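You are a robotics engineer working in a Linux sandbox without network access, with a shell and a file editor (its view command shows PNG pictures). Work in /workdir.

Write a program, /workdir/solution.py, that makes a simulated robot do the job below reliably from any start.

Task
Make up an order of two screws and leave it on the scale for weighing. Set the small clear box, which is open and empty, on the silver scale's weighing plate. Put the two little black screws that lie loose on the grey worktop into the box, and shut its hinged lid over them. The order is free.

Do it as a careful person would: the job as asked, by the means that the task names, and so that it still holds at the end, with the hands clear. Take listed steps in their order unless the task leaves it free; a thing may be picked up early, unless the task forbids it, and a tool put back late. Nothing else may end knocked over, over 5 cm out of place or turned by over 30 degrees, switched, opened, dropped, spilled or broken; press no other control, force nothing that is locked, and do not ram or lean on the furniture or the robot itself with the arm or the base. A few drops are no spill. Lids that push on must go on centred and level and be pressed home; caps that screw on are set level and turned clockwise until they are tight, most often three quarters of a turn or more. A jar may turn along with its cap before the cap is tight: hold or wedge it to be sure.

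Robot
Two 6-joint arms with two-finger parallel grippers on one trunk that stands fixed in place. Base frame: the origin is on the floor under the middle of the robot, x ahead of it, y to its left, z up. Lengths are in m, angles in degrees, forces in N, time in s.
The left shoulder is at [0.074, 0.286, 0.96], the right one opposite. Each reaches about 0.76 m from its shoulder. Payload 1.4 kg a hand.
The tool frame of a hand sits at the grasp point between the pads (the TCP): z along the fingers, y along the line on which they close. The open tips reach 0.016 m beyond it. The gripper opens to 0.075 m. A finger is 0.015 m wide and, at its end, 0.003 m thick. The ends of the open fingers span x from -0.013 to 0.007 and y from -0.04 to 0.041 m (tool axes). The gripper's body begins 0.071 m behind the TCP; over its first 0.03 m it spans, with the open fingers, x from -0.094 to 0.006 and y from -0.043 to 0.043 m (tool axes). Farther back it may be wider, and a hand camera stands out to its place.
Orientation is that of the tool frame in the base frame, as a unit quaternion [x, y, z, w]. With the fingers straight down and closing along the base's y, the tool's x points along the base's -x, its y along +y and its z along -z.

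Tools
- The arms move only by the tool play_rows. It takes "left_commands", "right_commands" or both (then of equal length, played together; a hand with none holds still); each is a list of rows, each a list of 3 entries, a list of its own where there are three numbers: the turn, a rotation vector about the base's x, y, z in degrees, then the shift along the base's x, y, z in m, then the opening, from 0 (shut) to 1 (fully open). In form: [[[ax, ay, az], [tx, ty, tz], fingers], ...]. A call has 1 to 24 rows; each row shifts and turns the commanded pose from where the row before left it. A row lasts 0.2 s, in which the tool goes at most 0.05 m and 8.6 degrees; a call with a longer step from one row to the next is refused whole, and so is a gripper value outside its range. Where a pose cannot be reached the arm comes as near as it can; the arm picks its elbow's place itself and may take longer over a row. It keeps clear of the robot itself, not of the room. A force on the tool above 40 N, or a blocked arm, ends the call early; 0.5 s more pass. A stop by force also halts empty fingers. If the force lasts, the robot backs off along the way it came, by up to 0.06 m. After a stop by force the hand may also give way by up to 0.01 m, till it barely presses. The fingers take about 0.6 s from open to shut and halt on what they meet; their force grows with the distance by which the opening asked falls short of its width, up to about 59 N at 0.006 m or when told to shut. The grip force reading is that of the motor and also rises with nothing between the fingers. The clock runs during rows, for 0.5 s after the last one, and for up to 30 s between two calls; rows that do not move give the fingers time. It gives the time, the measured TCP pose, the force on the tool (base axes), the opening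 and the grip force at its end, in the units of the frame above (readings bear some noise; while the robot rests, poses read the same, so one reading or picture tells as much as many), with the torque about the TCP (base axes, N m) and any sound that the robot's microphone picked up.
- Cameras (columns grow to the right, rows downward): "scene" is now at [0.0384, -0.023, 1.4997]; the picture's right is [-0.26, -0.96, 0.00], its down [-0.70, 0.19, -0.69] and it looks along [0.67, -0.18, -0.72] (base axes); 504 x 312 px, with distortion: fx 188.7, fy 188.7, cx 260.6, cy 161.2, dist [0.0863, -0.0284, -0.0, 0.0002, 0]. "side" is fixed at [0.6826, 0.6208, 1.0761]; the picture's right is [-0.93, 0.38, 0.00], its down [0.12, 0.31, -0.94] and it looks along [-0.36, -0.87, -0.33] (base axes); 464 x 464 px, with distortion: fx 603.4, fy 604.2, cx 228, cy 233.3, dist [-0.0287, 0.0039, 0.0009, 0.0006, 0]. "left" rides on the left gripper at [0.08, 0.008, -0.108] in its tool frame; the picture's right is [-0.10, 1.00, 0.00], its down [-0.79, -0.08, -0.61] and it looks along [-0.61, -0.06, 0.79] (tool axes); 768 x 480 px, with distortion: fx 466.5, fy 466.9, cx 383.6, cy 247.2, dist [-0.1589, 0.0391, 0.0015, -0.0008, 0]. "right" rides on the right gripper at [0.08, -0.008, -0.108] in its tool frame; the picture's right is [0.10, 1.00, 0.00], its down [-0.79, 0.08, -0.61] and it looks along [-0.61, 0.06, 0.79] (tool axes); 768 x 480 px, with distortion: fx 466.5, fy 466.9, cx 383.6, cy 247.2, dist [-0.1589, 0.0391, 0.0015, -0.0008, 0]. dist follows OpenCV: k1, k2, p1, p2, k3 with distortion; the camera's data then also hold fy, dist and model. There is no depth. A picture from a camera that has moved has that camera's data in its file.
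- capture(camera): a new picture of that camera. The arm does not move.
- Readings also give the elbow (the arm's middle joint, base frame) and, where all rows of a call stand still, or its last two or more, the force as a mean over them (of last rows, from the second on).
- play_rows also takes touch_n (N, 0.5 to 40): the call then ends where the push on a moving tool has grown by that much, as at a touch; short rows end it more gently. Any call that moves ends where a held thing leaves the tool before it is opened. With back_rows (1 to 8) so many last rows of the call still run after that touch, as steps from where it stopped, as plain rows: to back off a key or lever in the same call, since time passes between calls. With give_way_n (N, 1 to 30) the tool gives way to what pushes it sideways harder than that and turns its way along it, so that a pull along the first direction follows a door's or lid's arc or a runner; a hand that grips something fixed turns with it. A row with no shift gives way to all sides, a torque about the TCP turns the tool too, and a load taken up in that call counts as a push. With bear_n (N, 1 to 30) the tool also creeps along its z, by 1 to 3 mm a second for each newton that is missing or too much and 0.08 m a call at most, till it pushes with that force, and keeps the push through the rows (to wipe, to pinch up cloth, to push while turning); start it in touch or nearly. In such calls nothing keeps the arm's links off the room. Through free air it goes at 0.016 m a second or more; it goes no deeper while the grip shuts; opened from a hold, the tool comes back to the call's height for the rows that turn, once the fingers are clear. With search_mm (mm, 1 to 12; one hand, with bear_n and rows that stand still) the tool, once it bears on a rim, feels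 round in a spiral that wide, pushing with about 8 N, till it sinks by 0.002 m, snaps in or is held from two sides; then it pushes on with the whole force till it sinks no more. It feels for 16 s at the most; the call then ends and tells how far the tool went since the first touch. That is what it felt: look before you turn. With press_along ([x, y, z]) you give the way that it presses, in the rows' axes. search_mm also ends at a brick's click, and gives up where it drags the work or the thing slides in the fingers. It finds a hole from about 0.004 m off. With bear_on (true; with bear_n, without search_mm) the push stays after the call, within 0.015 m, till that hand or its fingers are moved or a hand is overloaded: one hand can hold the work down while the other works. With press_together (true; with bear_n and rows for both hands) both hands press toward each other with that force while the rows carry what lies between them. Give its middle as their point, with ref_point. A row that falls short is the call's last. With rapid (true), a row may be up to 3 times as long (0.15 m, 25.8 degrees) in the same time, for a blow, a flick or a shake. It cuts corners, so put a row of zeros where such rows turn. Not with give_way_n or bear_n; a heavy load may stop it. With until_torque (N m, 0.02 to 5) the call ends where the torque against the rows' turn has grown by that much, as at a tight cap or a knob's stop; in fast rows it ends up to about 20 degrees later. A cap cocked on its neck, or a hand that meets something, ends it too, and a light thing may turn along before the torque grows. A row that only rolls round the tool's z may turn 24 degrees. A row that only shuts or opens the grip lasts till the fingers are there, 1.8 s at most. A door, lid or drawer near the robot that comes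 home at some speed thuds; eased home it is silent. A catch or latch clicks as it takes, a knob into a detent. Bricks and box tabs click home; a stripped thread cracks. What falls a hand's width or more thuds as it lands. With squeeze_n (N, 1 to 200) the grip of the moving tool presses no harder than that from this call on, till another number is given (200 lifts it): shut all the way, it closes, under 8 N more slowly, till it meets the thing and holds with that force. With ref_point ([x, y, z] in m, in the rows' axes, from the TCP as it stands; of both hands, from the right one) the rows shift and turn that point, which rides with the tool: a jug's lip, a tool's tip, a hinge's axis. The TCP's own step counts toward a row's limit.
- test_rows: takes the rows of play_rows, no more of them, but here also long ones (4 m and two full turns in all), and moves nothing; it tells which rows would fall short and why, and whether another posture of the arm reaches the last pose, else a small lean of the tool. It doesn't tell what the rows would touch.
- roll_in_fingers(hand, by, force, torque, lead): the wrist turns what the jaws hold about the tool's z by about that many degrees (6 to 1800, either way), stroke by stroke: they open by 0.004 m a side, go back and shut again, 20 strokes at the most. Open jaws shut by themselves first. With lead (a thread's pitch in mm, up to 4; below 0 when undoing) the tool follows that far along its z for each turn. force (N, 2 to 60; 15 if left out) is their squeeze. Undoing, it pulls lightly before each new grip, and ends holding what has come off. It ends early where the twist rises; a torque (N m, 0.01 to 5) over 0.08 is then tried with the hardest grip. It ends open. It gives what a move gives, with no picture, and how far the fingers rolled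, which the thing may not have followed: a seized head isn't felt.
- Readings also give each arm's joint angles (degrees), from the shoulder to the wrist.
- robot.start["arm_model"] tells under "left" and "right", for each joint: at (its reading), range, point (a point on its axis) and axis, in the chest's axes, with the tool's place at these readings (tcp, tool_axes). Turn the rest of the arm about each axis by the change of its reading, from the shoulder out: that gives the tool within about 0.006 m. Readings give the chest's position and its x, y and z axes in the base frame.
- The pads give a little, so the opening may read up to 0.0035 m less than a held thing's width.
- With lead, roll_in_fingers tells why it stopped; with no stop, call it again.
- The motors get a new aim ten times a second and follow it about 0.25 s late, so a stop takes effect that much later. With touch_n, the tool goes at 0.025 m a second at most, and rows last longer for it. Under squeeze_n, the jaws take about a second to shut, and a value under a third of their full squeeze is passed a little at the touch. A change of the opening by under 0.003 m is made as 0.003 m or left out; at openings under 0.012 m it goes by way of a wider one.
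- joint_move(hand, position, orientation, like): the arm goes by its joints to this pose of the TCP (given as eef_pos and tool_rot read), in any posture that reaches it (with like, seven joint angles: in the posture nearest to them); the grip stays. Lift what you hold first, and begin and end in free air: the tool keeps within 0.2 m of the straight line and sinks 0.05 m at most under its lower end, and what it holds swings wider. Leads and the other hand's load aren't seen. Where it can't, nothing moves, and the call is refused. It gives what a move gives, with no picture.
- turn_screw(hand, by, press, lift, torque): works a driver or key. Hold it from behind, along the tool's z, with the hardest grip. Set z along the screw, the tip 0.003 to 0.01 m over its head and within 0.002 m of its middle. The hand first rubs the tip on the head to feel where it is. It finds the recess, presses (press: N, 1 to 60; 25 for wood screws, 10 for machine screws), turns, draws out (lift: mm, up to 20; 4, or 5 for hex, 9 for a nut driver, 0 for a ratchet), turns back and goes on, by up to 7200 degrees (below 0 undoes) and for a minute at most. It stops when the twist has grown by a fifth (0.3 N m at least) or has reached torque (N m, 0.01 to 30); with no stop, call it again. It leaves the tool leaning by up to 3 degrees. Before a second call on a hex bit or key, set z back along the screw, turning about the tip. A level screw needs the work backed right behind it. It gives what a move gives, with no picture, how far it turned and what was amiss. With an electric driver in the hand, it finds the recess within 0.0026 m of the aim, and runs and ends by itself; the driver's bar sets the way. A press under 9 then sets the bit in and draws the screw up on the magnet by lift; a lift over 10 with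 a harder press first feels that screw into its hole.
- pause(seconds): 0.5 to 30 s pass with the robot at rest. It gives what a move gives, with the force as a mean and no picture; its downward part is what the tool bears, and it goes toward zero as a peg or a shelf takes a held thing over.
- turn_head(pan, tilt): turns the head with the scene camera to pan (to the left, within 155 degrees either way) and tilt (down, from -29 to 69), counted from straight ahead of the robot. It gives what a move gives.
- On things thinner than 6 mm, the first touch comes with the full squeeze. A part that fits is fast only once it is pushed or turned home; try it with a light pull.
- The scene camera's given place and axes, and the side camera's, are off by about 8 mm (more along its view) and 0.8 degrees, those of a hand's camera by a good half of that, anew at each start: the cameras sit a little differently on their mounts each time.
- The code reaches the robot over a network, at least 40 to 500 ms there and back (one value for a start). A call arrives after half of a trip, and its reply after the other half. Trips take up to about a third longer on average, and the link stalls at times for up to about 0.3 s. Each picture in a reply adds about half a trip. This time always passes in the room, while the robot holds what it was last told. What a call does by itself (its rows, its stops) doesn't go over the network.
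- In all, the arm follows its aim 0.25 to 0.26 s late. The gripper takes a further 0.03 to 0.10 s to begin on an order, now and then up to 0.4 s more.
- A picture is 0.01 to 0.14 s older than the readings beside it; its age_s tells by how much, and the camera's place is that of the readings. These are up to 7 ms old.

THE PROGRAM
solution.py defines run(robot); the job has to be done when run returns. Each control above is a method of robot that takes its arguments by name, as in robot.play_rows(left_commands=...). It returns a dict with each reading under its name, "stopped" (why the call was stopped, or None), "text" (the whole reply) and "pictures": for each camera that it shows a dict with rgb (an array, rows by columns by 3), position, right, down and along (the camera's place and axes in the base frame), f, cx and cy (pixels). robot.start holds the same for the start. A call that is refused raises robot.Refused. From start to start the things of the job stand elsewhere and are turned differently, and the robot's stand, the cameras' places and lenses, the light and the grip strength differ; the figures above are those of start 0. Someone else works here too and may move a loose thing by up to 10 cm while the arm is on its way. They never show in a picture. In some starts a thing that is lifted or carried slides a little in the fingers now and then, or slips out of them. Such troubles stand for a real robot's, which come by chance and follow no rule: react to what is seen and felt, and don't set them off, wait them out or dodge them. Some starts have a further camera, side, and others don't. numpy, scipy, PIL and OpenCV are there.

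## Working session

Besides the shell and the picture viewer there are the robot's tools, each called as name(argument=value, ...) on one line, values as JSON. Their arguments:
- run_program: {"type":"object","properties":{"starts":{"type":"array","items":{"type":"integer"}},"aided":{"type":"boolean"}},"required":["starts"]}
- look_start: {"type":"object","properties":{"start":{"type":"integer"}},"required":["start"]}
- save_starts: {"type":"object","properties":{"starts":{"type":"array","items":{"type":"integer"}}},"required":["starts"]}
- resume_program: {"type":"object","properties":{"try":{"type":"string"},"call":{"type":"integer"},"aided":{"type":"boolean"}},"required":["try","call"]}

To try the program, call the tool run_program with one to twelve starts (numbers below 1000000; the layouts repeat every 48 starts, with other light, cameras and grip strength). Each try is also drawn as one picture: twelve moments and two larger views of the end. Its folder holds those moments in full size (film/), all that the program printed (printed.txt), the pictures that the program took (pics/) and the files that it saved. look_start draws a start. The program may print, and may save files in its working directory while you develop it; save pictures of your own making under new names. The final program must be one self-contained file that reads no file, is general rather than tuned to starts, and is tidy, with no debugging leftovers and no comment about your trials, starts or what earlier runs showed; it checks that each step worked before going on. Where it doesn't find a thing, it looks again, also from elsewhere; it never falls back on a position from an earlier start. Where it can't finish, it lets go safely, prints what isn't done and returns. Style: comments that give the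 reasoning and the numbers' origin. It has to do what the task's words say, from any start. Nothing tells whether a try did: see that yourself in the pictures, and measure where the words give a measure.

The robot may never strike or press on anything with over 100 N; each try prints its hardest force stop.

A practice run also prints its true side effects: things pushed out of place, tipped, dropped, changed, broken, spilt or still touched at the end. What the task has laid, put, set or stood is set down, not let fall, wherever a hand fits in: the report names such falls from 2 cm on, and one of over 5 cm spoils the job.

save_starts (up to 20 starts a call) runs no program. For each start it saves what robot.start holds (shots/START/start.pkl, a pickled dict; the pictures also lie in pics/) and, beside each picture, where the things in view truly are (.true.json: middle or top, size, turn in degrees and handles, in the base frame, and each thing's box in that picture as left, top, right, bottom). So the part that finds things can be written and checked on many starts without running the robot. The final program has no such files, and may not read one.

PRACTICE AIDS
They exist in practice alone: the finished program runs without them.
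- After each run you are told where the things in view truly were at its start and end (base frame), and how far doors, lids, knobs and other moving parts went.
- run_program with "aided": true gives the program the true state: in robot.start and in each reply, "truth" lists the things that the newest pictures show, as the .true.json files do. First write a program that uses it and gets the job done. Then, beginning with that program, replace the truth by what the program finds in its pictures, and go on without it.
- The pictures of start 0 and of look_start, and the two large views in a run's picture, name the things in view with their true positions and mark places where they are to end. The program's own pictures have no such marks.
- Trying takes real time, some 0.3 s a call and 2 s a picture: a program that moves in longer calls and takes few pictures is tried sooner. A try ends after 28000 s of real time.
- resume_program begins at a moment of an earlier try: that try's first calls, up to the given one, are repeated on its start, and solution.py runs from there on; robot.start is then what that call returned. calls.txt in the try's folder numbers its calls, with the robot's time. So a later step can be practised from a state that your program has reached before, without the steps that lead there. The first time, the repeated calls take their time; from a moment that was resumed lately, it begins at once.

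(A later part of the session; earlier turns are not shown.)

```bash
cd /workdir && cat src/a_base.py src/b_map.py
```

```text
from contextlib import suppress
from itertools import product
from typing import NamedTuple

import cv2
import numpy as np
from scipy.ndimage import map_coordinates
from scipy.optimize import minimize
from scipy.spatial.transform import Rotation

UP = np.array([0.0, 0.0, 1.0])
TOP = 0.78
TIP = np.array([0.006, 0.0, 0.016])
FINGER = np.array([[6, 10.9, -20], [6, 6.7, -8], [6, 4.7, 4], [6, 2.5, 16], [6, 0, 16],
                   [-5, 0, 16], [-15.7, 0, 5], [-24.1, 0, -7]]) * 1e-3


def turn(vector):
    """Rotation matrix of a rotation vector in degrees."""
    return cv2.Rodrigues(np.radians(np.asarray(vector, float)))[0]


def turn_of(matrix):
    """Rotation vector, in degrees, of a rotation matrix."""
    return Rotation.from_matrix(matrix).as_rotvec(degrees=True)


def norm(vector):
    return float(np.linalg.norm(vector))


def wrap(angle, period=360.0):
    return (angle + period / 2) % period - period / 2


def blur(image, sigma):
    return cv2.GaussianBlur(image, (0, 0), sigma)


def disc(radius):
    return cv2.getStructuringElement(cv2.MORPH_ELLIPSE, (2 * radius + 1,) * 2)


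def cross(a, b):
    return np.array([a[1] * b[2] - a[2] * b[1], a[2] * b[0] - a[0] * b[2], a[0] * b[1] - a[1] * b[0]])


def angle_about(axis, a, b):
    """Angle that turns a into b about the axis."""
    a, b = a - axis * (a @ axis), b - axis * (b @ axis)
    return np.degrees(np.arctan2(axis @ cross(a, b), a @ b))


def ahead(heading):
    return turn([0, 0, heading])[:, 0]


def attitude(heading, lean=0.0, bank=0.0):
    return turn([0, 0, heading]) @ turn([bank, 0, 0]) @ turn([0, -lean, 0]) @ np.diag([-1.0, 1.0, -1.0])


class Kinematics:
    """One arm's joints, from the robot's own arm model (its third entry is a dummy joint)."""

    JOINTS = [0, 1, 3, 4, 5, 6]

    def __init__(self, model, chest):
        self.at = np.array(model["at"])[self.JOINTS]
        self.range = np.array(model["range"])[self.JOINTS]
        self.points = np.array(model["point"])[self.JOINTS] + chest
        axes = np.array(model["axis"])[self.JOINTS]
        self.axes = axes / np.linalg.norm(axes, axis=1)[:, None]
        self.tcp = np.array(model["tcp"]) + chest
        self.tool = Rotation.from_matrix(np.array(model["tool_axes"]).T).as_matrix()
        roll_point, roll_axis = self.points[5], self.axes[5]
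        self.wrist = roll_point + roll_axis * ((self.points[4] - roll_point) @ roll_axis)

    def links(self, joints):
        """How each link has moved from the model's posture, as (rotation, shift)."""
        rotation, shift, moves = np.eye(3), np.zeros(3), []
        for point, axis, change in zip(self.points, self.axes, joints - self.at):
            step = turn(axis * change)
            shift, rotation = shift + rotation @ (point - step @ point), rotation @ step
            moves.append((rotation, shift))
        return moves

    def forward(self, joints):
        rotation, shift = self.links(joints)[-1]
        return rotation @ self.tcp + shift, rotation @ self.tool

    def inverse(self, tcp, tool):
        """Joint angles (elbow up) for a tool pose; beyond the arm's length, those of the stretched arm."""
        axes, points, pitch_axis = self.axes, self.points, self.axes[1]
        total = tool @ self.tool.T
        wrist = tcp + total @ (self.wrist - self.tcp)
        swing = angle_about(axes[0], self.wrist - points[0], wrist - points[0])
        back = turn(-swing * axes[0])
        wrist, total = back @ (wrist - points[0]) + points[0], back @ total
        roll_axis = total @ axes[5]
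        yaw_axis = cross(pitch_axis, roll_axis) * np.sign(cross(pitch_axis, axes[5]) @ axes[4])
        pitch = angle_about(pitch_axis, axes[4], yaw_axis)
        pitched = turn(pitch * pitch_axis)
        yaw = angle_about(axes[4], axes[5], pitched.T @ roll_axis)
        roll = angle_about(axes[5], axes[4], turn(-yaw * axes[4]) @ pitched.T @ total @ axes[4])
        spans = np.array([wrist - pitched @ (self.wrist - points[3]) - points[1],
                          points[2] - points[1], points[3] - points[2]])
        goal, upper, fore = spans - np.outer(spans @ pitch_axis, pitch_axis)
        cosine = (goal @ goal - upper @ upper - fore @ fore) / (2 * norm(upper) * norm(fore))
        bend = angle_about(pitch_axis, upper, fore)
        elbow = np.sign(bend) * np.degrees(np.arccos(np.clip(cosine, -1, 1))) - bend
        shoulder = angle_about(pitch_axis, upper + turn(elbow * pitch_axis) @ fore, goal)
        return self.at + [swing, shoulder, elbow, pitch - shoulder - elbow, yaw, roll]

    def weight_moments(self, joints):
        """Rough moments (N m) of the arm's own weight about its joints."""
        moves = self.links(joints)
        masses = [(2, 1.2, (self.points[2] + self.points[3]) / 2), (3, 0.8, self.points[4]),
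                  (5, 0.9, self.wrist + 0.06 * self.tool[:, 2])]
        moments = np.zeros(6)
        for link, mass, centre in masses:
            centre = moves[link][0] @ centre + moves[link][1]
            for j in range(link + 1):
                arm = centre - moves[j][0] @ self.points[j] - moves[j][1]
                axis = moves[j][0] @ self.axes[j]
                moments[j] += 9.8 * mass * (arm[0] * axis[1] - arm[1] * axis[0])
        return moments


class Calibration:
    """What lies between one arm's readings and the truth."""

    SPREAD = np.r_[[1.5, 1.0, 1.0, 2.5, 2.5, 2.5], [0.1, 0.1, 0.5, 0.5], [0.5] * 3, [0.0003, 0.0003, 0.0006]]

    def __init__(self, kinematics, picture, tcp, tool):
        self.kinematics = kinematics
        place, axes = camera_pose(picture)
        self.given_place, self.given_axes = tool.T @ (place - tcp), tool.T @ axes
        self.tip_seen = (TIP - self.given_place) @ self.given_axes
        self.errors = np.zeros(len(self.SPREAD))

    def slack(self, moments, errors):
        return errors[:6] + np.r_[0, errors[6:10], 0] * moments

    def mount(self, errors=None):
        errors = self.errors if errors is None else errors
        axes = self.given_axes @ turn(errors[10:13])
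        return TIP - axes @ (self.tip_seen + errors[13:16]), axes

    def true_pose(self, tcp, tool):
        joints = self.kinematics.inverse(tcp, tool)
        return self.kinematics.forward(joints + self.slack(self.kinematics.weight_moments(joints), self.errors))

    def joints_for(self, tcp, tool):
        """What the joints read when the tool truly has this pose."""
        joints = self.kinematics.inverse(tcp, tool)
        return joints - self.slack(self.kinematics.weight_moments(joints), self.errors)


def camera_pose(picture):
    axes = np.array([picture["right"], picture["down"], picture["along"]], float).T
    return np.array(picture["position"], float), Rotation.from_matrix(axes).as_matrix()


GRID = 0.001
GRID_X, GRID_Y = np.meshgrid(np.arange(0.24, 0.82, GRID), np.arange(-0.38, 0.40, GRID))
GRID_POINTS = np.dstack([GRID_X, GRID_Y, np.full_like(GRID_X, TOP)]).astype(np.float32)


class View:
    """A hand camera's picture, with the best estimate of where it was taken from."""

    def __init__(self, picture, calibration, gap, loaded=False):
        self.rgb, self.calibration, self.gap, self.loaded = picture["rgb"], calibration, gap, loaded
        self.focal = picture["f"]
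        self.matrix = np.array([[picture["f"], 0, picture["cx"]],
                                [0, picture.get("fy", picture["f"]), picture["cy"]], [0, 0, 1.0]])
        self.distortion = np.array(picture.get("dist", [0] * 5), float)
        place, axes = camera_pose(picture)
        tool = axes @ calibration.given_axes.T
        self.joints = calibration.kinematics.inverse(place - tool @ calibration.given_place, tool)
        self.moments = calibration.kinematics.weight_moments(self.joints)
        self.place, self.axes = self.predicted(calibration.errors)
        self.grey = np.log(self.rgb.astype(np.float32).mean(2) + 8)
        self.mask_hand(8)
        self.matches = 0

    def predicted(self, errors):
        """The camera's pose by the arm's calibration alone."""
        tcp, tool = self.calibration.kinematics.forward(self.joints + self.calibration.slack(self.moments, errors))
        place, axes = self.calibration.mount(errors)
        return tcp + tool @ place, tool @ axes

    def pixels(self, seen):
        """Pixels of points given in the camera's axes."""
        depth = np.maximum(seen[..., 2], 1e-4)
        x, y = np.clip(seen[..., 0] / depth, -1.4, 1.4), np.clip(seen[..., 1] / depth, -1.4, 1.4)
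        k1, k2, p1, p2, k3 = self.distortion.tolist()
        (fx, _, cx), (_, fy, cy), _ = self.matrix.tolist()
        r = x * x + y * y
        gain = 1 + r * (k1 + r * (k2 + r * k3))
        return np.stack([fx * (x * gain + 2 * p1 * x * y + p2 * (r + 2 * x * x)) + cx,
                         fy * (y * gain + p1 * (r + 2 * y * y) + 2 * p2 * x * y) + cy], -1)

    def project(self, points):
        return self.pixels((points - self.place.astype(points.dtype)) @ self.axes.astype(points.dtype))

    def back_project(self, pixels, height):
        flat = cv2.undistortPointsIter(np.asarray(pixels, float).reshape(-1, 1, 2), self.matrix, self.distortion,
                                       None, None, (cv2.TERM_CRITERIA_COUNT, 20, 0))[:, 0]
        return hit_plane(self.place, self.axes, np.c_[flat, np.ones(len(flat))], height)

    def mask_hand(self, margin):
        """Mark the pixels that the fingers and the gripper's body leave free."""
        place, axes = self.calibration.mount()
        tip = [(x, y, z) for x, y, z in FINGER[1:7]]
        root = [(0.006, 0, -0.008), (0.006, 0.0067, -0.008), (0.008, 0.027, -0.048), (0.008, 0.027, -0.066),
                (0.008, 0, -0.066), (-0.0157, 0, 0.005), (-0.08, 0, -0.06), (-0.08, 0.027, -0.06)]
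        parts = [(np.array(part) + [0, self.gap / 2, 0]) * [1, side, 1] for part in (tip, root) for side in (-1, 1)]
        parts.append(np.array([(x, y, z) for x in (0.008, -0.05) for y in (-0.065, 0.065) for z in (-0.056, -0.09)]))
        free = np.ones(self.grey.shape, np.uint8)
        for part in parts:
            cv2.fillConvexPoly(free, cv2.convexHull(self.pixels((part - place) @ axes).astype(np.int32)), 0)
        self.free = cv2.erode(free, disc(margin))

    def flatten(self):
        """Lay the picture flat on the worktop and keep only its speckle."""
        pixels = self.project(GRID_POINTS)
        distance = np.linalg.norm(GRID_POINTS - self.place.astype(np.float32), axis=2)
        pixel_size = distance / np.float32(self.focal)
        self.seen = cv2.remap(self.free, pixels, None, cv2.INTER_NEAREST) > 0
        self.seen &= pixel_size * distance / (self.place[2] - TOP) < 3 * GRID
        near = np.clip(2 - pixel_size / (0.3 * GRID), 0, 1)
        fine, coarse = (cv2.remap(blur(self.grey, s), pixels, None, cv2.INTER_LINEAR) for s in (0.7, 2.0))
        weight = self.seen.astype(np.float32)
        flat = (fine + (coarse - fine) * near) * weight
        band = (blur(flat, 0.7) / (blur(weight, 0.7) + 1e-6) - blur(flat, 2.5) / (blur(weight, 2.5) + 1e-6)) * weight
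        self.speckle = band / (np.sqrt(blur(band * band, 4)) + np.float32(0.005))
        energy = np.sqrt(blur(band * band, 4))
        self.worktop = self.seen & (energy > 0.008) & (energy < 0.05)
        self.flattened_from = self.place.copy(), self.axes.copy()

    def rays_of(self, cells):
        points = np.c_[GRID_X[0, 0] + cells[:, 0] * GRID, GRID_Y[0, 0] + cells[:, 1] * GRID, np.full(len(cells), TOP)]
        seen = (points - self.flattened_from[0]) @ self.flattened_from[1]
        return seen / seen[:, 2:]


def hit_plane(place, axes, rays, height):
    directions = rays @ axes.T
    return place + directions * ((height - place[2]) / np.minimum(directions[:, 2], -1e-3))[:, None]


def sample(image, pixels, order=1):
    return map_coordinates(image, [pixels[..., 1], pixels[..., 0]], order=order)


def climb(score, start, steps):
    """The nearest maximum of a score, and its value."""
    start, steps = np.asarray(start, float), np.asarray(steps, float)
    simplex = np.r_[np.zeros((1, len(start))), np.eye(len(start))]
    best = minimize(lambda x: -score(start + x * steps), simplex[0], method="Nelder-Mead",
                    options=dict(initial_simplex=simplex, xatol=0.05, fatol=1e-3))
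    return start + best.x * steps, -best.fun


def measure_fingertips(views):
    """Fit the fingers' outline to one hand's pictures: that gives the camera's true seat."""
    calibration = views[0].calibration
    share = np.linspace(0.12, 0.88, 5)[:, None, None]
    points = (FINGER[:-1] + share * np.diff(FINGER, axis=0)).reshape(-1, 3)
    along = np.tile(np.diff(FINGER, axis=0), (len(share), 1)) * 0.01
    edges = []
    for view in views:
        smooth = blur(view.grey, 1.0)
        slopes = cv2.Sobel(smooth, -1, 1, 0) / 8, cv2.Sobel(smooth, -1, 0, 1) / 8
        for side in (-1, 1):
            outline = (points + [0, view.gap / 2, 0]) * [1, side, 1]
            seen = (outline - calibration.given_place) @ calibration.given_axes
            step = view.pixels(seen + (along * [side, 1, side]) @ calibration.given_axes) - view.pixels(seen)
            outward = np.c_[-step[:, 1], step[:, 0]] / np.linalg.norm(step, axis=1)[:, None]
            edges.append((view, seen, outward, slopes))

    def score(shift, order=1):
        total = 0
        for view, seen, outward, slopes in edges:
            pixels = view.pixels(seen + shift[..., None, :])
            rise = sample(slopes[0], pixels, order) * outward[:, 0] + sample(slopes[1], pixels, order) * outward[:, 1]
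            total = total + np.tanh(np.maximum(rise, -0.5 * rise) / 0.06).mean(-1)
        return total / len(edges)

    across = np.arange(-16, 16.1, 0.7)
    shifts = np.stack(np.meshgrid(across, across, np.arange(-15, 15.1, 3)), -1).reshape(-1, 3) * 1e-3
    shift, quality = climb(score, shifts[np.argmax(score(shifts, 0))], [3e-4, 3e-4, 1e-3])
    calibration.tip_seen = (TIP - calibration.given_place) @ calibration.given_axes + shift
    return quality


def match_speckle(a, b, reach):
    """Rays of both views to the same worktop spots, searched within reach cells."""
    half, pitch = 12, 14
    inside = cv2.erode(a.seen.astype(np.uint8), np.ones((2 * half + 1,) * 2, np.uint8), borderValue=0) > 0
    pad = reach + half
    other = cv2.copyMakeBorder(b.speckle, pad, pad, pad, pad, cv2.BORDER_CONSTANT)
    pairs = []
    for i, j in np.argwhere((inside & b.seen)[::pitch, ::pitch]) * pitch:
        patch = a.speckle[i - half:i + half + 1, j - half:j + half + 1]
        likeness = cv2.matchTemplate(other[i:i + 2 * pad + 1, j:j + 2 * pad + 1], patch, cv2.TM_CCOEFF_NORMED)
        _, peak, _, (u, v) = cv2.minMaxLoc(likeness)
        if peak < 0.45 or min(u, v) < 1 or max(u, v) > 2 * reach - 1:
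            continue
        row, column = likeness[v, u - 1:u + 2].copy(), likeness[v - 1:v + 2, u].copy()
        likeness[max(v - 3, 0):v + 4, max(u - 3, 0):u + 4] = 0
        if likeness.max() < 0.8 * peak:
            du, dv = ((s[2] - s[0]) / (2 * (2 * s[1] - s[0] - s[2]) + 1e-6) for s in (row, column))
            pairs.append([j, i, j + u - reach + du, i + v - reach + dv])
    if len(pairs) < 8:
        return None
    pairs = np.array(pairs)
    _, agree = cv2.findHomography(pairs[:, :2], pairs[:, 2:], cv2.RANSAC, 1.0)
    pairs = pairs[agree[:, 0] > 0]
    return (a.rays_of(pairs[:, :2]), b.rays_of(pairs[:, 2:])) if len(pairs) >= 8 else None


class WorktopMap:
    """Ties all pictures together by the worktop's speckle, and calibrates both arms with them."""

    def __init__(self, calibrations):
        self.calibrations, self.views, self.links = calibrations, [], []

    def begin(self, views):
        self.views = list(views)
        for reach in (45, 8):
            for view in views:
                view.flatten()
            self.links = []
            for k, view in enumerate(views):
                self.link(view, views[:k], reach, len(views))
            self.adjust(views)
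        for view in views:
            view.flatten()

    def add(self, view):
        known = [v for v in self.views if v.matches >= 60 and norm(v.place - view.place) > 0.05]
        self.views.append(view)
        for reach in (20, 6):
            self.links = [link for link in self.links if link[0] is not view]
            view.flatten()
            self.link(view, known, reach, 3)
            self.adjust([view])
        view.flatten()

    def link(self, view, others, reach, most):
        view.matches = 0
        for other in sorted(others, key=lambda v: -np.count_nonzero(v.seen & view.seen))[:most]:
            rays = match_speckle(view, other, reach)
            if rays:
                self.links.append((view, other, *rays))
                view.matches += len(rays[0])
                other.matches += len(rays[0])

    def adjust(self, views):
        """Gauss-Newton over these views' poses and both arms' calibration."""
        size = len(Calibration.SPREAD)
        slots = {c: np.arange(size) + size * k for k, c in enumerate(self.calibrations)}
        slots.update({v: np.arange(6) + size * len(self.calibrations) + 6 * k for k, v in enumerate(views)})
        count = size * len(self.calibrations) + 6 * len(views)
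        unit = np.array([0.001] * 3 + [0.2] * 3)

        def nudged(view, step):
            step = step * unit
            return view.place + step[:3], turn(step[3:]) @ view.axes

        def accumulate(residual, owners, sizes, softness):
            """Add one group of residuals, with numeric derivatives and outliers weighed down."""
            zero = np.zeros(sum(sizes))
            value = residual(*np.split(zero, sizes[:1]))
            active = np.concatenate([np.full(n, o in slots) for o, n in zip(owners, sizes)])
            index = np.concatenate([slots[o] for o in owners if o in slots])
            slope = np.array([residual(*np.split(step * 0.01, sizes[:1])) - value
                              for step in np.eye(len(zero))[active]]) / 0.01
            weight = 1 / np.sqrt(1 + (value / softness) ** 2)
            normal[np.ix_(index, index)] += (slope * weight) @ slope.T
            gradient[index] += (slope * weight) @ value

        for _ in range(12):
            normal, gradient = np.zeros((count, count)), np.zeros(count)
            for calibration in self.calibrations:
                normal[slots[calibration], slots[calibration]] += 1
                gradient[slots[calibration]] += calibration.errors / calibration.SPREAD
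            for view in self.views:
                def off_model(errors, step):
                    place, axes = nudged(view, step)
                    expected = view.predicted(view.calibration.errors + errors * Calibration.SPREAD)
                    off = np.r_[(place - expected[0]) / 0.0005, turn_of(axes @ expected[1].T) / 0.2]
                    return off / (5 if view.loaded else 1)
                if view.matches or view in slots:
                    accumulate(off_model, (view.calibration, view), (size, 6), 3.0)
            for a, b, rays_a, rays_b in self.links:
                def mismatch(step_a, step_b):
                    pose_a, pose_b = nudged(a, step_a), nudged(b, step_b)
                    in_b = (hit_plane(*pose_a, rays_a, TOP) - pose_b[0]) @ pose_b[1]
                    in_a = (hit_plane(*pose_b, rays_b, TOP) - pose_a[0]) @ pose_a[1]
                    return np.r_[in_b / in_b[:, 2:] - rays_b, in_a / in_a[:, 2:] - rays_a][:, :2].ravel() * a.focal / 1.5
                if a in slots or b in slots:
                    accumulate(mismatch, (a, b), (6, 6), 0.7)
            change = -np.linalg.solve(normal, gradient)
            for calibration in self.calibrations:
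                calibration.errors += change[slots[calibration]] * calibration.SPREAD
            for view in views:
                view.place, view.axes = nudged(view, change[slots[view]])
            if np.abs(change).max() < 0.05:
                break
```

```bash
cd /workdir && cat src/c_find.py
```

```text
PLATE = TOP + 0.018
SCALE_HALF = np.array([0.110, 0.085])
PAN_MIDDLE = np.array([0.018, 0.0, 0.0])
BOX_HALF = np.array([0.0305, 0.0165])
BOX_HEIGHT = 0.011
HINGE = np.array([0.0, 0.017, 0.012])
LID_WIDTH = 0.034
LID_OPEN = 150.0
SCREW_AXIS = 0.0025


class Place:
    """Where a thing stands: the point under its middle, and its turn about the vertical."""

    def __init__(self, x, y, z, yaw, score=0.0):
        self.point, self.yaw, self.score = np.array([x, y, z]), wrap(yaw), score
        self.axes = turn([0, 0, yaw])

    def to_world(self, points):
        return np.asarray(points) @ self.axes.T + self.point

    def to_local(self, points):
        return (np.asarray(points) - self.point) @ self.axes


def along_lines(corners, spacing, closed=True):
    """Points along a polygon's sides, each with the side's direction (rows of six)."""
    corners = np.array(corners, float)
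    rows = []
    for a, b in zip(corners, np.roll(corners, -1, 0) if closed else corners[1:]):
        count = max(1, round(norm(b - a) / spacing))
        rows += [np.r_[a + (b - a) * (k + 0.5) / count, (b - a) / norm(b - a)] for k in range(count)]
    return np.array(rows)


def rectangle(half, z, middle=(0, 0)):
    return [(middle[0] + i * half[0], middle[1] + j * half[1], z) for i, j in ((1, 1), (-1, 1), (-1, -1), (1, -1))]


def scale_outline(spacing):
    radius = 0.02
    angles = np.radians([90 * k + a for k in range(4) for a in (0, 30, 60, 90)])
    middles = np.repeat(rectangle(SCALE_HALF - radius, 0), 4, axis=0)
    ring = np.radians(np.arange(0, 360, 45))
    return np.r_[along_lines(middles + radius * np.c_[np.cos(angles), np.sin(angles), 0 * angles], spacing * 2),
                 along_lines(rectangle((0.0125, 0.0305), 0, (-0.086, 0)), spacing),
                 along_lines([-0.086, -0.055, 0] + 0.0085 * np.c_[np.cos(ring), np.sin(ring), 0 * ring], spacing)]


def lid_point(angle, out, along=0.0):
    """A point of the lid, so far out from the hinge, in the box's own axes."""
    return HINGE + [along, -out * np.cos(np.radians(angle)), out * np.sin(np.radians(angle))]


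def tray_outline(spacing):
    return np.r_[along_lines(rectangle(BOX_HALF, BOX_HEIGHT - 0.0005), spacing),
                 along_lines(rectangle(BOX_HALF, 0.0008), spacing * 1.5)]


def lid_outline(angle, spacing):
    corners = [lid_point(angle, out, side * BOX_HALF[0])
               for out, side in ((0.001, 1), (LID_WIDTH, 1), (LID_WIDTH, -1), (0.001, -1))]
    return along_lines(corners, spacing, closed=False)


def edge_field(view, distance):
    """Edges as complex numbers: strength up to 1, angle twice the edge's direction."""
    smooth = blur(view.grey, np.clip(0.0008 * view.focal / distance, 1.0, 2.5))
    slope = cv2.Sobel(smooth, -1, 1, 0) / 8 + 1j * cv2.Sobel(smooth, -1, 0, 1) / 8
    return -slope ** 2 / (np.abs(slope) ** 2 + 0.025 ** 2) * view.free


def ridge_field(view, distance):
    """The same for the clear box, whose edges show as thin bluish lines or, in flat light, as faint steps."""
    sigma = np.clip(0.0005 * view.focal / distance, 1.1, 2.2)
    colours = np.log(view.rgb.astype(np.float32) + 10)
    smooth = blur(colours[..., 2] - 0.5 * colours[..., 0], sigma)
    xx, yy, xy = (cv2.Sobel(smooth, -1, *order) * sigma ** 2 / 4 for order in ((2, 0), (0, 2), (1, 1)))
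    bend = (xx - yy) + 2j * xy
    slope = (cv2.Sobel(smooth, -1, 1, 0) + 1j * cv2.Sobel(smooth, -1, 0, 1)) * sigma / 8
    field = bend * np.clip(-(xx + yy) / (np.abs(bend) + 1e-6), 0, 1) - 0.25 * slope ** 2 / (np.abs(slope) + 1e-6)
    return field / (np.abs(field) + 1e-6) * np.tanh(np.abs(field) / 0.012) * view.free


class Evidence:
    """How well lines in space agree with the edges or ridges of some pictures."""

    def __init__(self, views, field_of, near):
        self.views = views
        fields = [field_of(v, norm(v.place - near)) for v in views]
        self.fields = [np.dstack([f.real, f.imag, v.free]).astype(np.float32) for f, v in zip(fields, views)]

    def at(self, points, directions):
        """Agreement (-1 to 1) of each line piece, and the number of pictures that show it."""
        total, shown = 0, 0
        for view, field in zip(self.views, self.fields):
            pixels = view.project(points)
            step = view.project(points + 0.001 * directions) - pixels
            step = step[..., 0] + 1j * step[..., 1]
            values = np.stack([sample(field[..., k], pixels) for k in range(3)], -1)
            total = total + ((values[..., 0] + 1j * values[..., 1]) * np.conj(step) / (step + 1e-9)).real
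            shown = shown + values[..., 2]
        return total, shown

    def score(self, outline, place):
        total, shown = self.at(place.to_world(outline[:, :3]), outline[:, 3:] @ place.axes.T)
        return np.mean((total - 0.1 * shown) / np.maximum(shown, 1) ** 0.7) / max(shown.max(), 1) ** 0.3

    def refine(self, outline, place):
        z = place.point[2]
        best, score = climb(lambda p: self.score(outline, Place(p[0], p[1], z, p[2])),
                            [*place.point[:2], place.yaw], [0.001, 0.001, 1.5])
        return Place(best[0], best[1], z, best[2], score)

    def search(self, outline, low, high, z, yaws, cell, keep=5):
        """The likeliest places of an outline whose middle lies between two corners of the floor plan."""
        border = int(np.linalg.norm(outline[:, :2], axis=1).max() / cell) + 2
        xs, ys = (np.arange(a - border * cell, b + border * cell, cell) for a, b in zip(low, high))
        plan = np.dstack([*np.meshgrid(xs, ys), np.zeros((len(ys), len(xs)))]).astype(np.float32)
        fields = [blur(f, 0.8) for f in self.fields]
        layers, maps = {}, {}

        def agreement(height, heading, rise):
            if height not in layers:
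                points = plan + np.float32([0, 0, z + height * 0.002])
                layers[height] = []
                for view, field in zip(self.views, fields):
                    pixels = view.project(points)
                    steps = [(view.project(points + 0.002 * e) - pixels).view(np.complex64)[..., 0]
                             for e in np.eye(3, dtype=np.float32)]
                    layers[height].append((cv2.remap(field, pixels, None, cv2.INTER_LINEAR), steps))
            if (height, heading, rise) not in maps:
                direction = turn([0, 0, heading * 15]) @ turn([0, -rise * 15, 0])[:, 0]
                total, shown = 0, 0
                for values, steps in layers[height]:
                    step = sum(float(d) * s for d, s in zip(direction, steps))
                    total = total + ((values[..., 0] + 1j * values[..., 1]) * np.conj(step) / (step + 1e-9)).real
                    shown = shown + values[..., 2]
                maps[height, heading, rise] = total / np.maximum(shown, 1) ** 0.7
            return maps[height, heading, rise]

        rows, columns = len(ys) - 2 * border, len(xs) - 2 * border
        found = []
        for yaw in yaws:
            axes, total = turn([0, 0, yaw]), np.zeros((rows, columns), np.float32)
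            for point, direction in zip(outline[:, :3] @ axes.T, outline[:, 3:] @ axes.T):
                rise = round(np.degrees(np.arcsin(direction[2])) / 15)
                heading = round(np.degrees(np.arctan2(direction[1], direction[0])) / 15) % (24 if rise else 12)
                j, i = np.round(point[:2] / cell).astype(int) + border
                total += agreement(round(point[2] / 0.002), heading, rise)[i:i + rows, j:j + columns]
            _, peak, _, (j, i) = cv2.minMaxLoc(total)
            found.append(Place(xs[j + border], ys[i + border], z, yaw, peak))
        distinct = []
        for place in sorted(found, key=lambda p: -p.score):
            if all(norm(place.point - p.point) > 4 * cell or abs(wrap(place.yaw - p.yaw)) > 10 for p in distinct):
                distinct.append(place)
        return distinct[:keep]


WORK_LOW, WORK_HIGH = np.array([0.28, -0.34]), np.array([0.76, 0.36])


def find_scale(views):
    evidence = Evidence(views, edge_field, np.array([0.5, 0, PLATE]))
    guesses = evidence.search(scale_outline(0.008), WORK_LOW + 0.08, WORK_HIGH - 0.08, PLATE, range(0, 360, 3), 0.002)
    return max((evidence.refine(scale_outline(0.004), g) for g in guesses), key=lambda p: p.score)


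def scale_is_missing(view, scale):
    """Whether a picture that takes in a good part of the scale's place lacks its edges there."""
    evidence, outline = Evidence([view], edge_field, scale.point), scale_outline(0.004)
    place = evidence.refine(outline, scale)
    total, shown = evidence.at(place.to_world(outline[:, :3]), outline[:, 3:] @ place.axes.T)
    return shown.mean() > 0.3 and (total.sum() < 0.3 * shown.sum() or norm(place.point - scale.point) > 0.015)


def box_outline(angle, spacing):
    return np.r_[tray_outline(spacing), lid_outline(angle, spacing)]


def find_box(views, low, high, z, angle):
    evidence = Evidence(views, ridge_field, np.r_[(low + high) / 2, z])
    guesses = evidence.search(box_outline(angle, 0.006), low, high, z, range(0, 360, 4), 0.0015)
    return sorted((evidence.refine(box_outline(angle, 0.003), g) for g in guesses), key=lambda p: -p.score)


def refind_box(views, box, reach, angles=(LID_OPEN,)):
    """The box within that reach of its last place, and which of these lid angles fits best."""
    evidence = Evidence(views, ridge_field, box.point)
    outline = box_outline(angles[0], 0.005) if len(angles) == 1 else tray_outline(0.004)
    low, high = box.point[:2] - reach, box.point[:2] + reach
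    best = None
    for guess in evidence.search(outline, low, high, box.point[2], box.yaw + np.arange(-24, 25, 3), 0.001, 3):
        guess = evidence.refine(outline, guess)
        angle = max(angles, key=lambda a: evidence.score(lid_outline(a, 0.003), guess))
        guess = evidence.refine(box_outline(angle, 0.003), guess)
        if best is None or guess.score > best[0].score:
            best = guess, angle
    return best


def find_cabinet(views, scale):
    """The foot of the blue cabinet's front, its x axis pointing into the cabinet; None if it isn't seen."""
    feet = []
    for view in views:
        if view.matches < 60:
            continue
        pixels = view.project(GRID_POINTS)
        colours = blur(np.log(view.rgb.astype(np.float32) + 6), 1.0)
        blue = cv2.remap(colours[..., 2] - colours[..., 0], pixels, None, cv2.INTER_LINEAR)
        blue = (blue > np.median(blue[view.worktop]) + 0.35) & (cv2.remap(view.free, pixels, None, cv2.INTER_NEAREST) > 0)
        blue &= ~hidden_by_scale(view, scale, GRID_POINTS, 0.004)
        blue = cv2.morphologyEx(blue.astype(np.uint8), cv2.MORPH_OPEN, np.ones((5, 5), np.uint8)) > 0
        rows = np.flatnonzero(blue.any(1))[::4]
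        feet += [(GRID_X[0, j], GRID_Y[i, 0]) for i, j in zip(rows, blue[rows].argmax(1))]
    if len(feet) < 15:
        return None
    fronts = []
    for yaw in np.arange(-60, 60.1, 0.5):
        inward = turn([0, 0, yaw])[:2, 0]
        depth = np.sort(np.array(feet) @ inward)
        support = np.searchsorted(depth, depth + 0.005) - np.arange(len(depth)) * 1.5
        fronts.append(Place(*inward * depth[support.argmax()], TOP, yaw, support.max()))
    best = max(fronts, key=lambda front: front.score)
    if best.score < 12:
        return None
    local = best.to_local(np.c_[feet, np.full(len(feet), TOP)])
    (depth, slope), _ = climb(lambda p: np.exp(-((local[:, 0] - p[0] - p[1] * local[:, 1]) / 0.002) ** 2).sum(),
                              [0.002, 0], [0.001, 0.005])
    return Place(*best.to_world([depth, 0, 0]), best.yaw - np.degrees(slope))


def scale_distance(scale, points):
    """How far points lie outside the scale's rounded footprint (negative inside)."""
    beyond = np.abs(scale.to_local(points)[..., :2]) - (SCALE_HALF - 0.02)
    return np.linalg.norm(np.maximum(beyond, 0), axis=-1) + np.minimum(beyond.max(-1), 0) - 0.02


def hidden_by_scale(view, scale, points, margin):
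    """Whether worktop points lie under the scale or, as this view looks, behind it."""
    raised = view.place + (points - view.place) * (view.place[2] - PLATE) / (view.place[2] - points[..., 2:])
    return np.minimum(scale_distance(scale, points), scale_distance(scale, raised)) < margin


def darkness(view):
    """How much darker each pixel is than its surroundings, from 0 to 1; a glint counts as the dark beside it."""
    bright = blur(view.rgb.astype(np.float32).mean(2), 0.8)
    dulled = cv2.morphologyEx(bright, cv2.MORPH_OPEN, disc(3))
    around = cv2.morphologyEx(dulled, cv2.MORPH_CLOSE, disc(11))
    glints = cv2.dilate((bright > np.maximum(1.2 * around, 2 * dulled)).astype(np.uint8), disc(2))
    return np.clip(1 - (np.where(glints, dulled, bright) + 2) / (around + 2), 0, 1)


def dark_at(view, point):
    """Whether something dark lies within 6 px (about 2 mm from close by) of this point."""
    return cv2.getRectSubPix(darkness(view) * view.free, (13, 13), tuple(view.project(point))).max() > 0.5


class Screw(Place):
    """A screw that lies with its head toward -x, or one that has fallen and stands on its head."""

    def __init__(self, x, y, z, yaw, score=0.0, upright=False):
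        super().__init__(x, y, z, yaw, score)
        self.upright = upright

    def shape(self, view, origin, size, fine=3):
        """Its silhouette in a window of the picture: an M3 x 8 with a cap head, which tilts it by 1 in 10."""
        ring = np.radians(np.arange(0, 360, 30))
        shape = np.zeros((size * fine, size * fine), np.uint8)
        for ends, radius in (((-0.0055, -0.0025), 0.00275), ((-0.0025, 0.0055), 0.0015)):
            x, y, z = np.array([(end, radius * np.cos(a), radius * np.sin(a)) for end in ends for a in ring]).T
            points = np.c_[z, y, x + 0.0055] if self.upright else np.c_[x, y, z + SCREW_AXIS - 0.1 * x]
            pixels = (view.project(self.to_world(points)) - origin + 0.5) * fine - 0.5
            cv2.fillConvexPoly(shape, cv2.convexHull(np.round(pixels).astype(np.int32)), 255)
        return blur(cv2.resize(shape, (size, size), interpolation=cv2.INTER_AREA).astype(np.float32) / 255, 1.0)


def fit_screw(view, dark, pixel, z):
    """The screw that best explains a dark spot; its score is the likeness, up to 1."""
    half = int(0.009 * view.focal / norm(view.back_project([pixel], z)[0] - view.place)) + 3
    slack = half // 2 + 1
    origin = np.round(pixel) - half
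    window = cv2.getRectSubPix(dark, (2 * (half + slack) + 1,) * 2, tuple((origin + half).astype(float)))

    def fit(yaw, upright=False):
        height = z + (0.0055 if upright else SCREW_AXIS)
        guess = Screw(*view.back_project([pixel], height)[0, :2], z, yaw, upright=upright)
        likeness = cv2.matchTemplate(window, guess.shape(view, origin, 2 * half + 1), cv2.TM_CCOEFF_NORMED)
        _, score, _, shift = cv2.minMaxLoc(likeness)
        return Screw(*view.back_project([pixel + np.array(shift) - slack], height)[0, :2], z, yaw, score, upright)

    rough = max(map(fit, range(0, 360, 20)), key=lambda screw: screw.score)
    lying = max([rough] + [fit(rough.yaw + by) for by in (-10, -5, 5, 10)], key=lambda screw: screw.score)
    standing = fit(0, upright=True)
    return standing if standing.score > lying.score + 0.03 else lying


def spot_screws(view, z, allowed):
    """Screws lying by themselves on the level z, at points that pass the test given; the likeliest first."""
    dark = darkness(view)
    count, labels, stats, middles = cv2.connectedComponentsWithStats((dark > 0.4).astype(np.uint8))
    points = view.back_project(middles, z + SCREW_AXIS)
    # A finger or the worktop's edge (over 60 px long) close to a screw must not spoil its likeness.
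    large = np.r_[False, stats[1:, 2:4].max(1) > 60]
    dark[cv2.dilate(large[labels].astype(np.uint8), disc(2)) > 0] = 0
    found = []
    for k in np.flatnonzero(allowed(points[1:])) + 1 if count > 1 else ():
        left, top, width, height, area = stats[k]
        pixel_size = norm(points[k] - view.place) / view.focal
        if not (8e-6 < area * pixel_size ** 2 < 9e-5 and max(width, height) * pixel_size < 0.018):
            continue
        if view.free[labels == k].mean() < 0.7:
            continue
        spot = (labels == k).astype(np.uint8)
        ring = (cv2.dilate(spot, disc(6)) > cv2.dilate(spot, disc(2))) & (view.free > 0)
        # The corner of a shadow is no darker than the rest of it; a screw is darker than all around it.
        contrast = np.percentile(view.grey[ring], 15) - np.percentile(view.grey[spot > 0], 25)
        if contrast > 0.2:
            found.append(fit_screw(view, dark, middles[k], z))
    return sorted((screw for screw in found if screw.score > 0.7), key=lambda screw: -screw.score)
```

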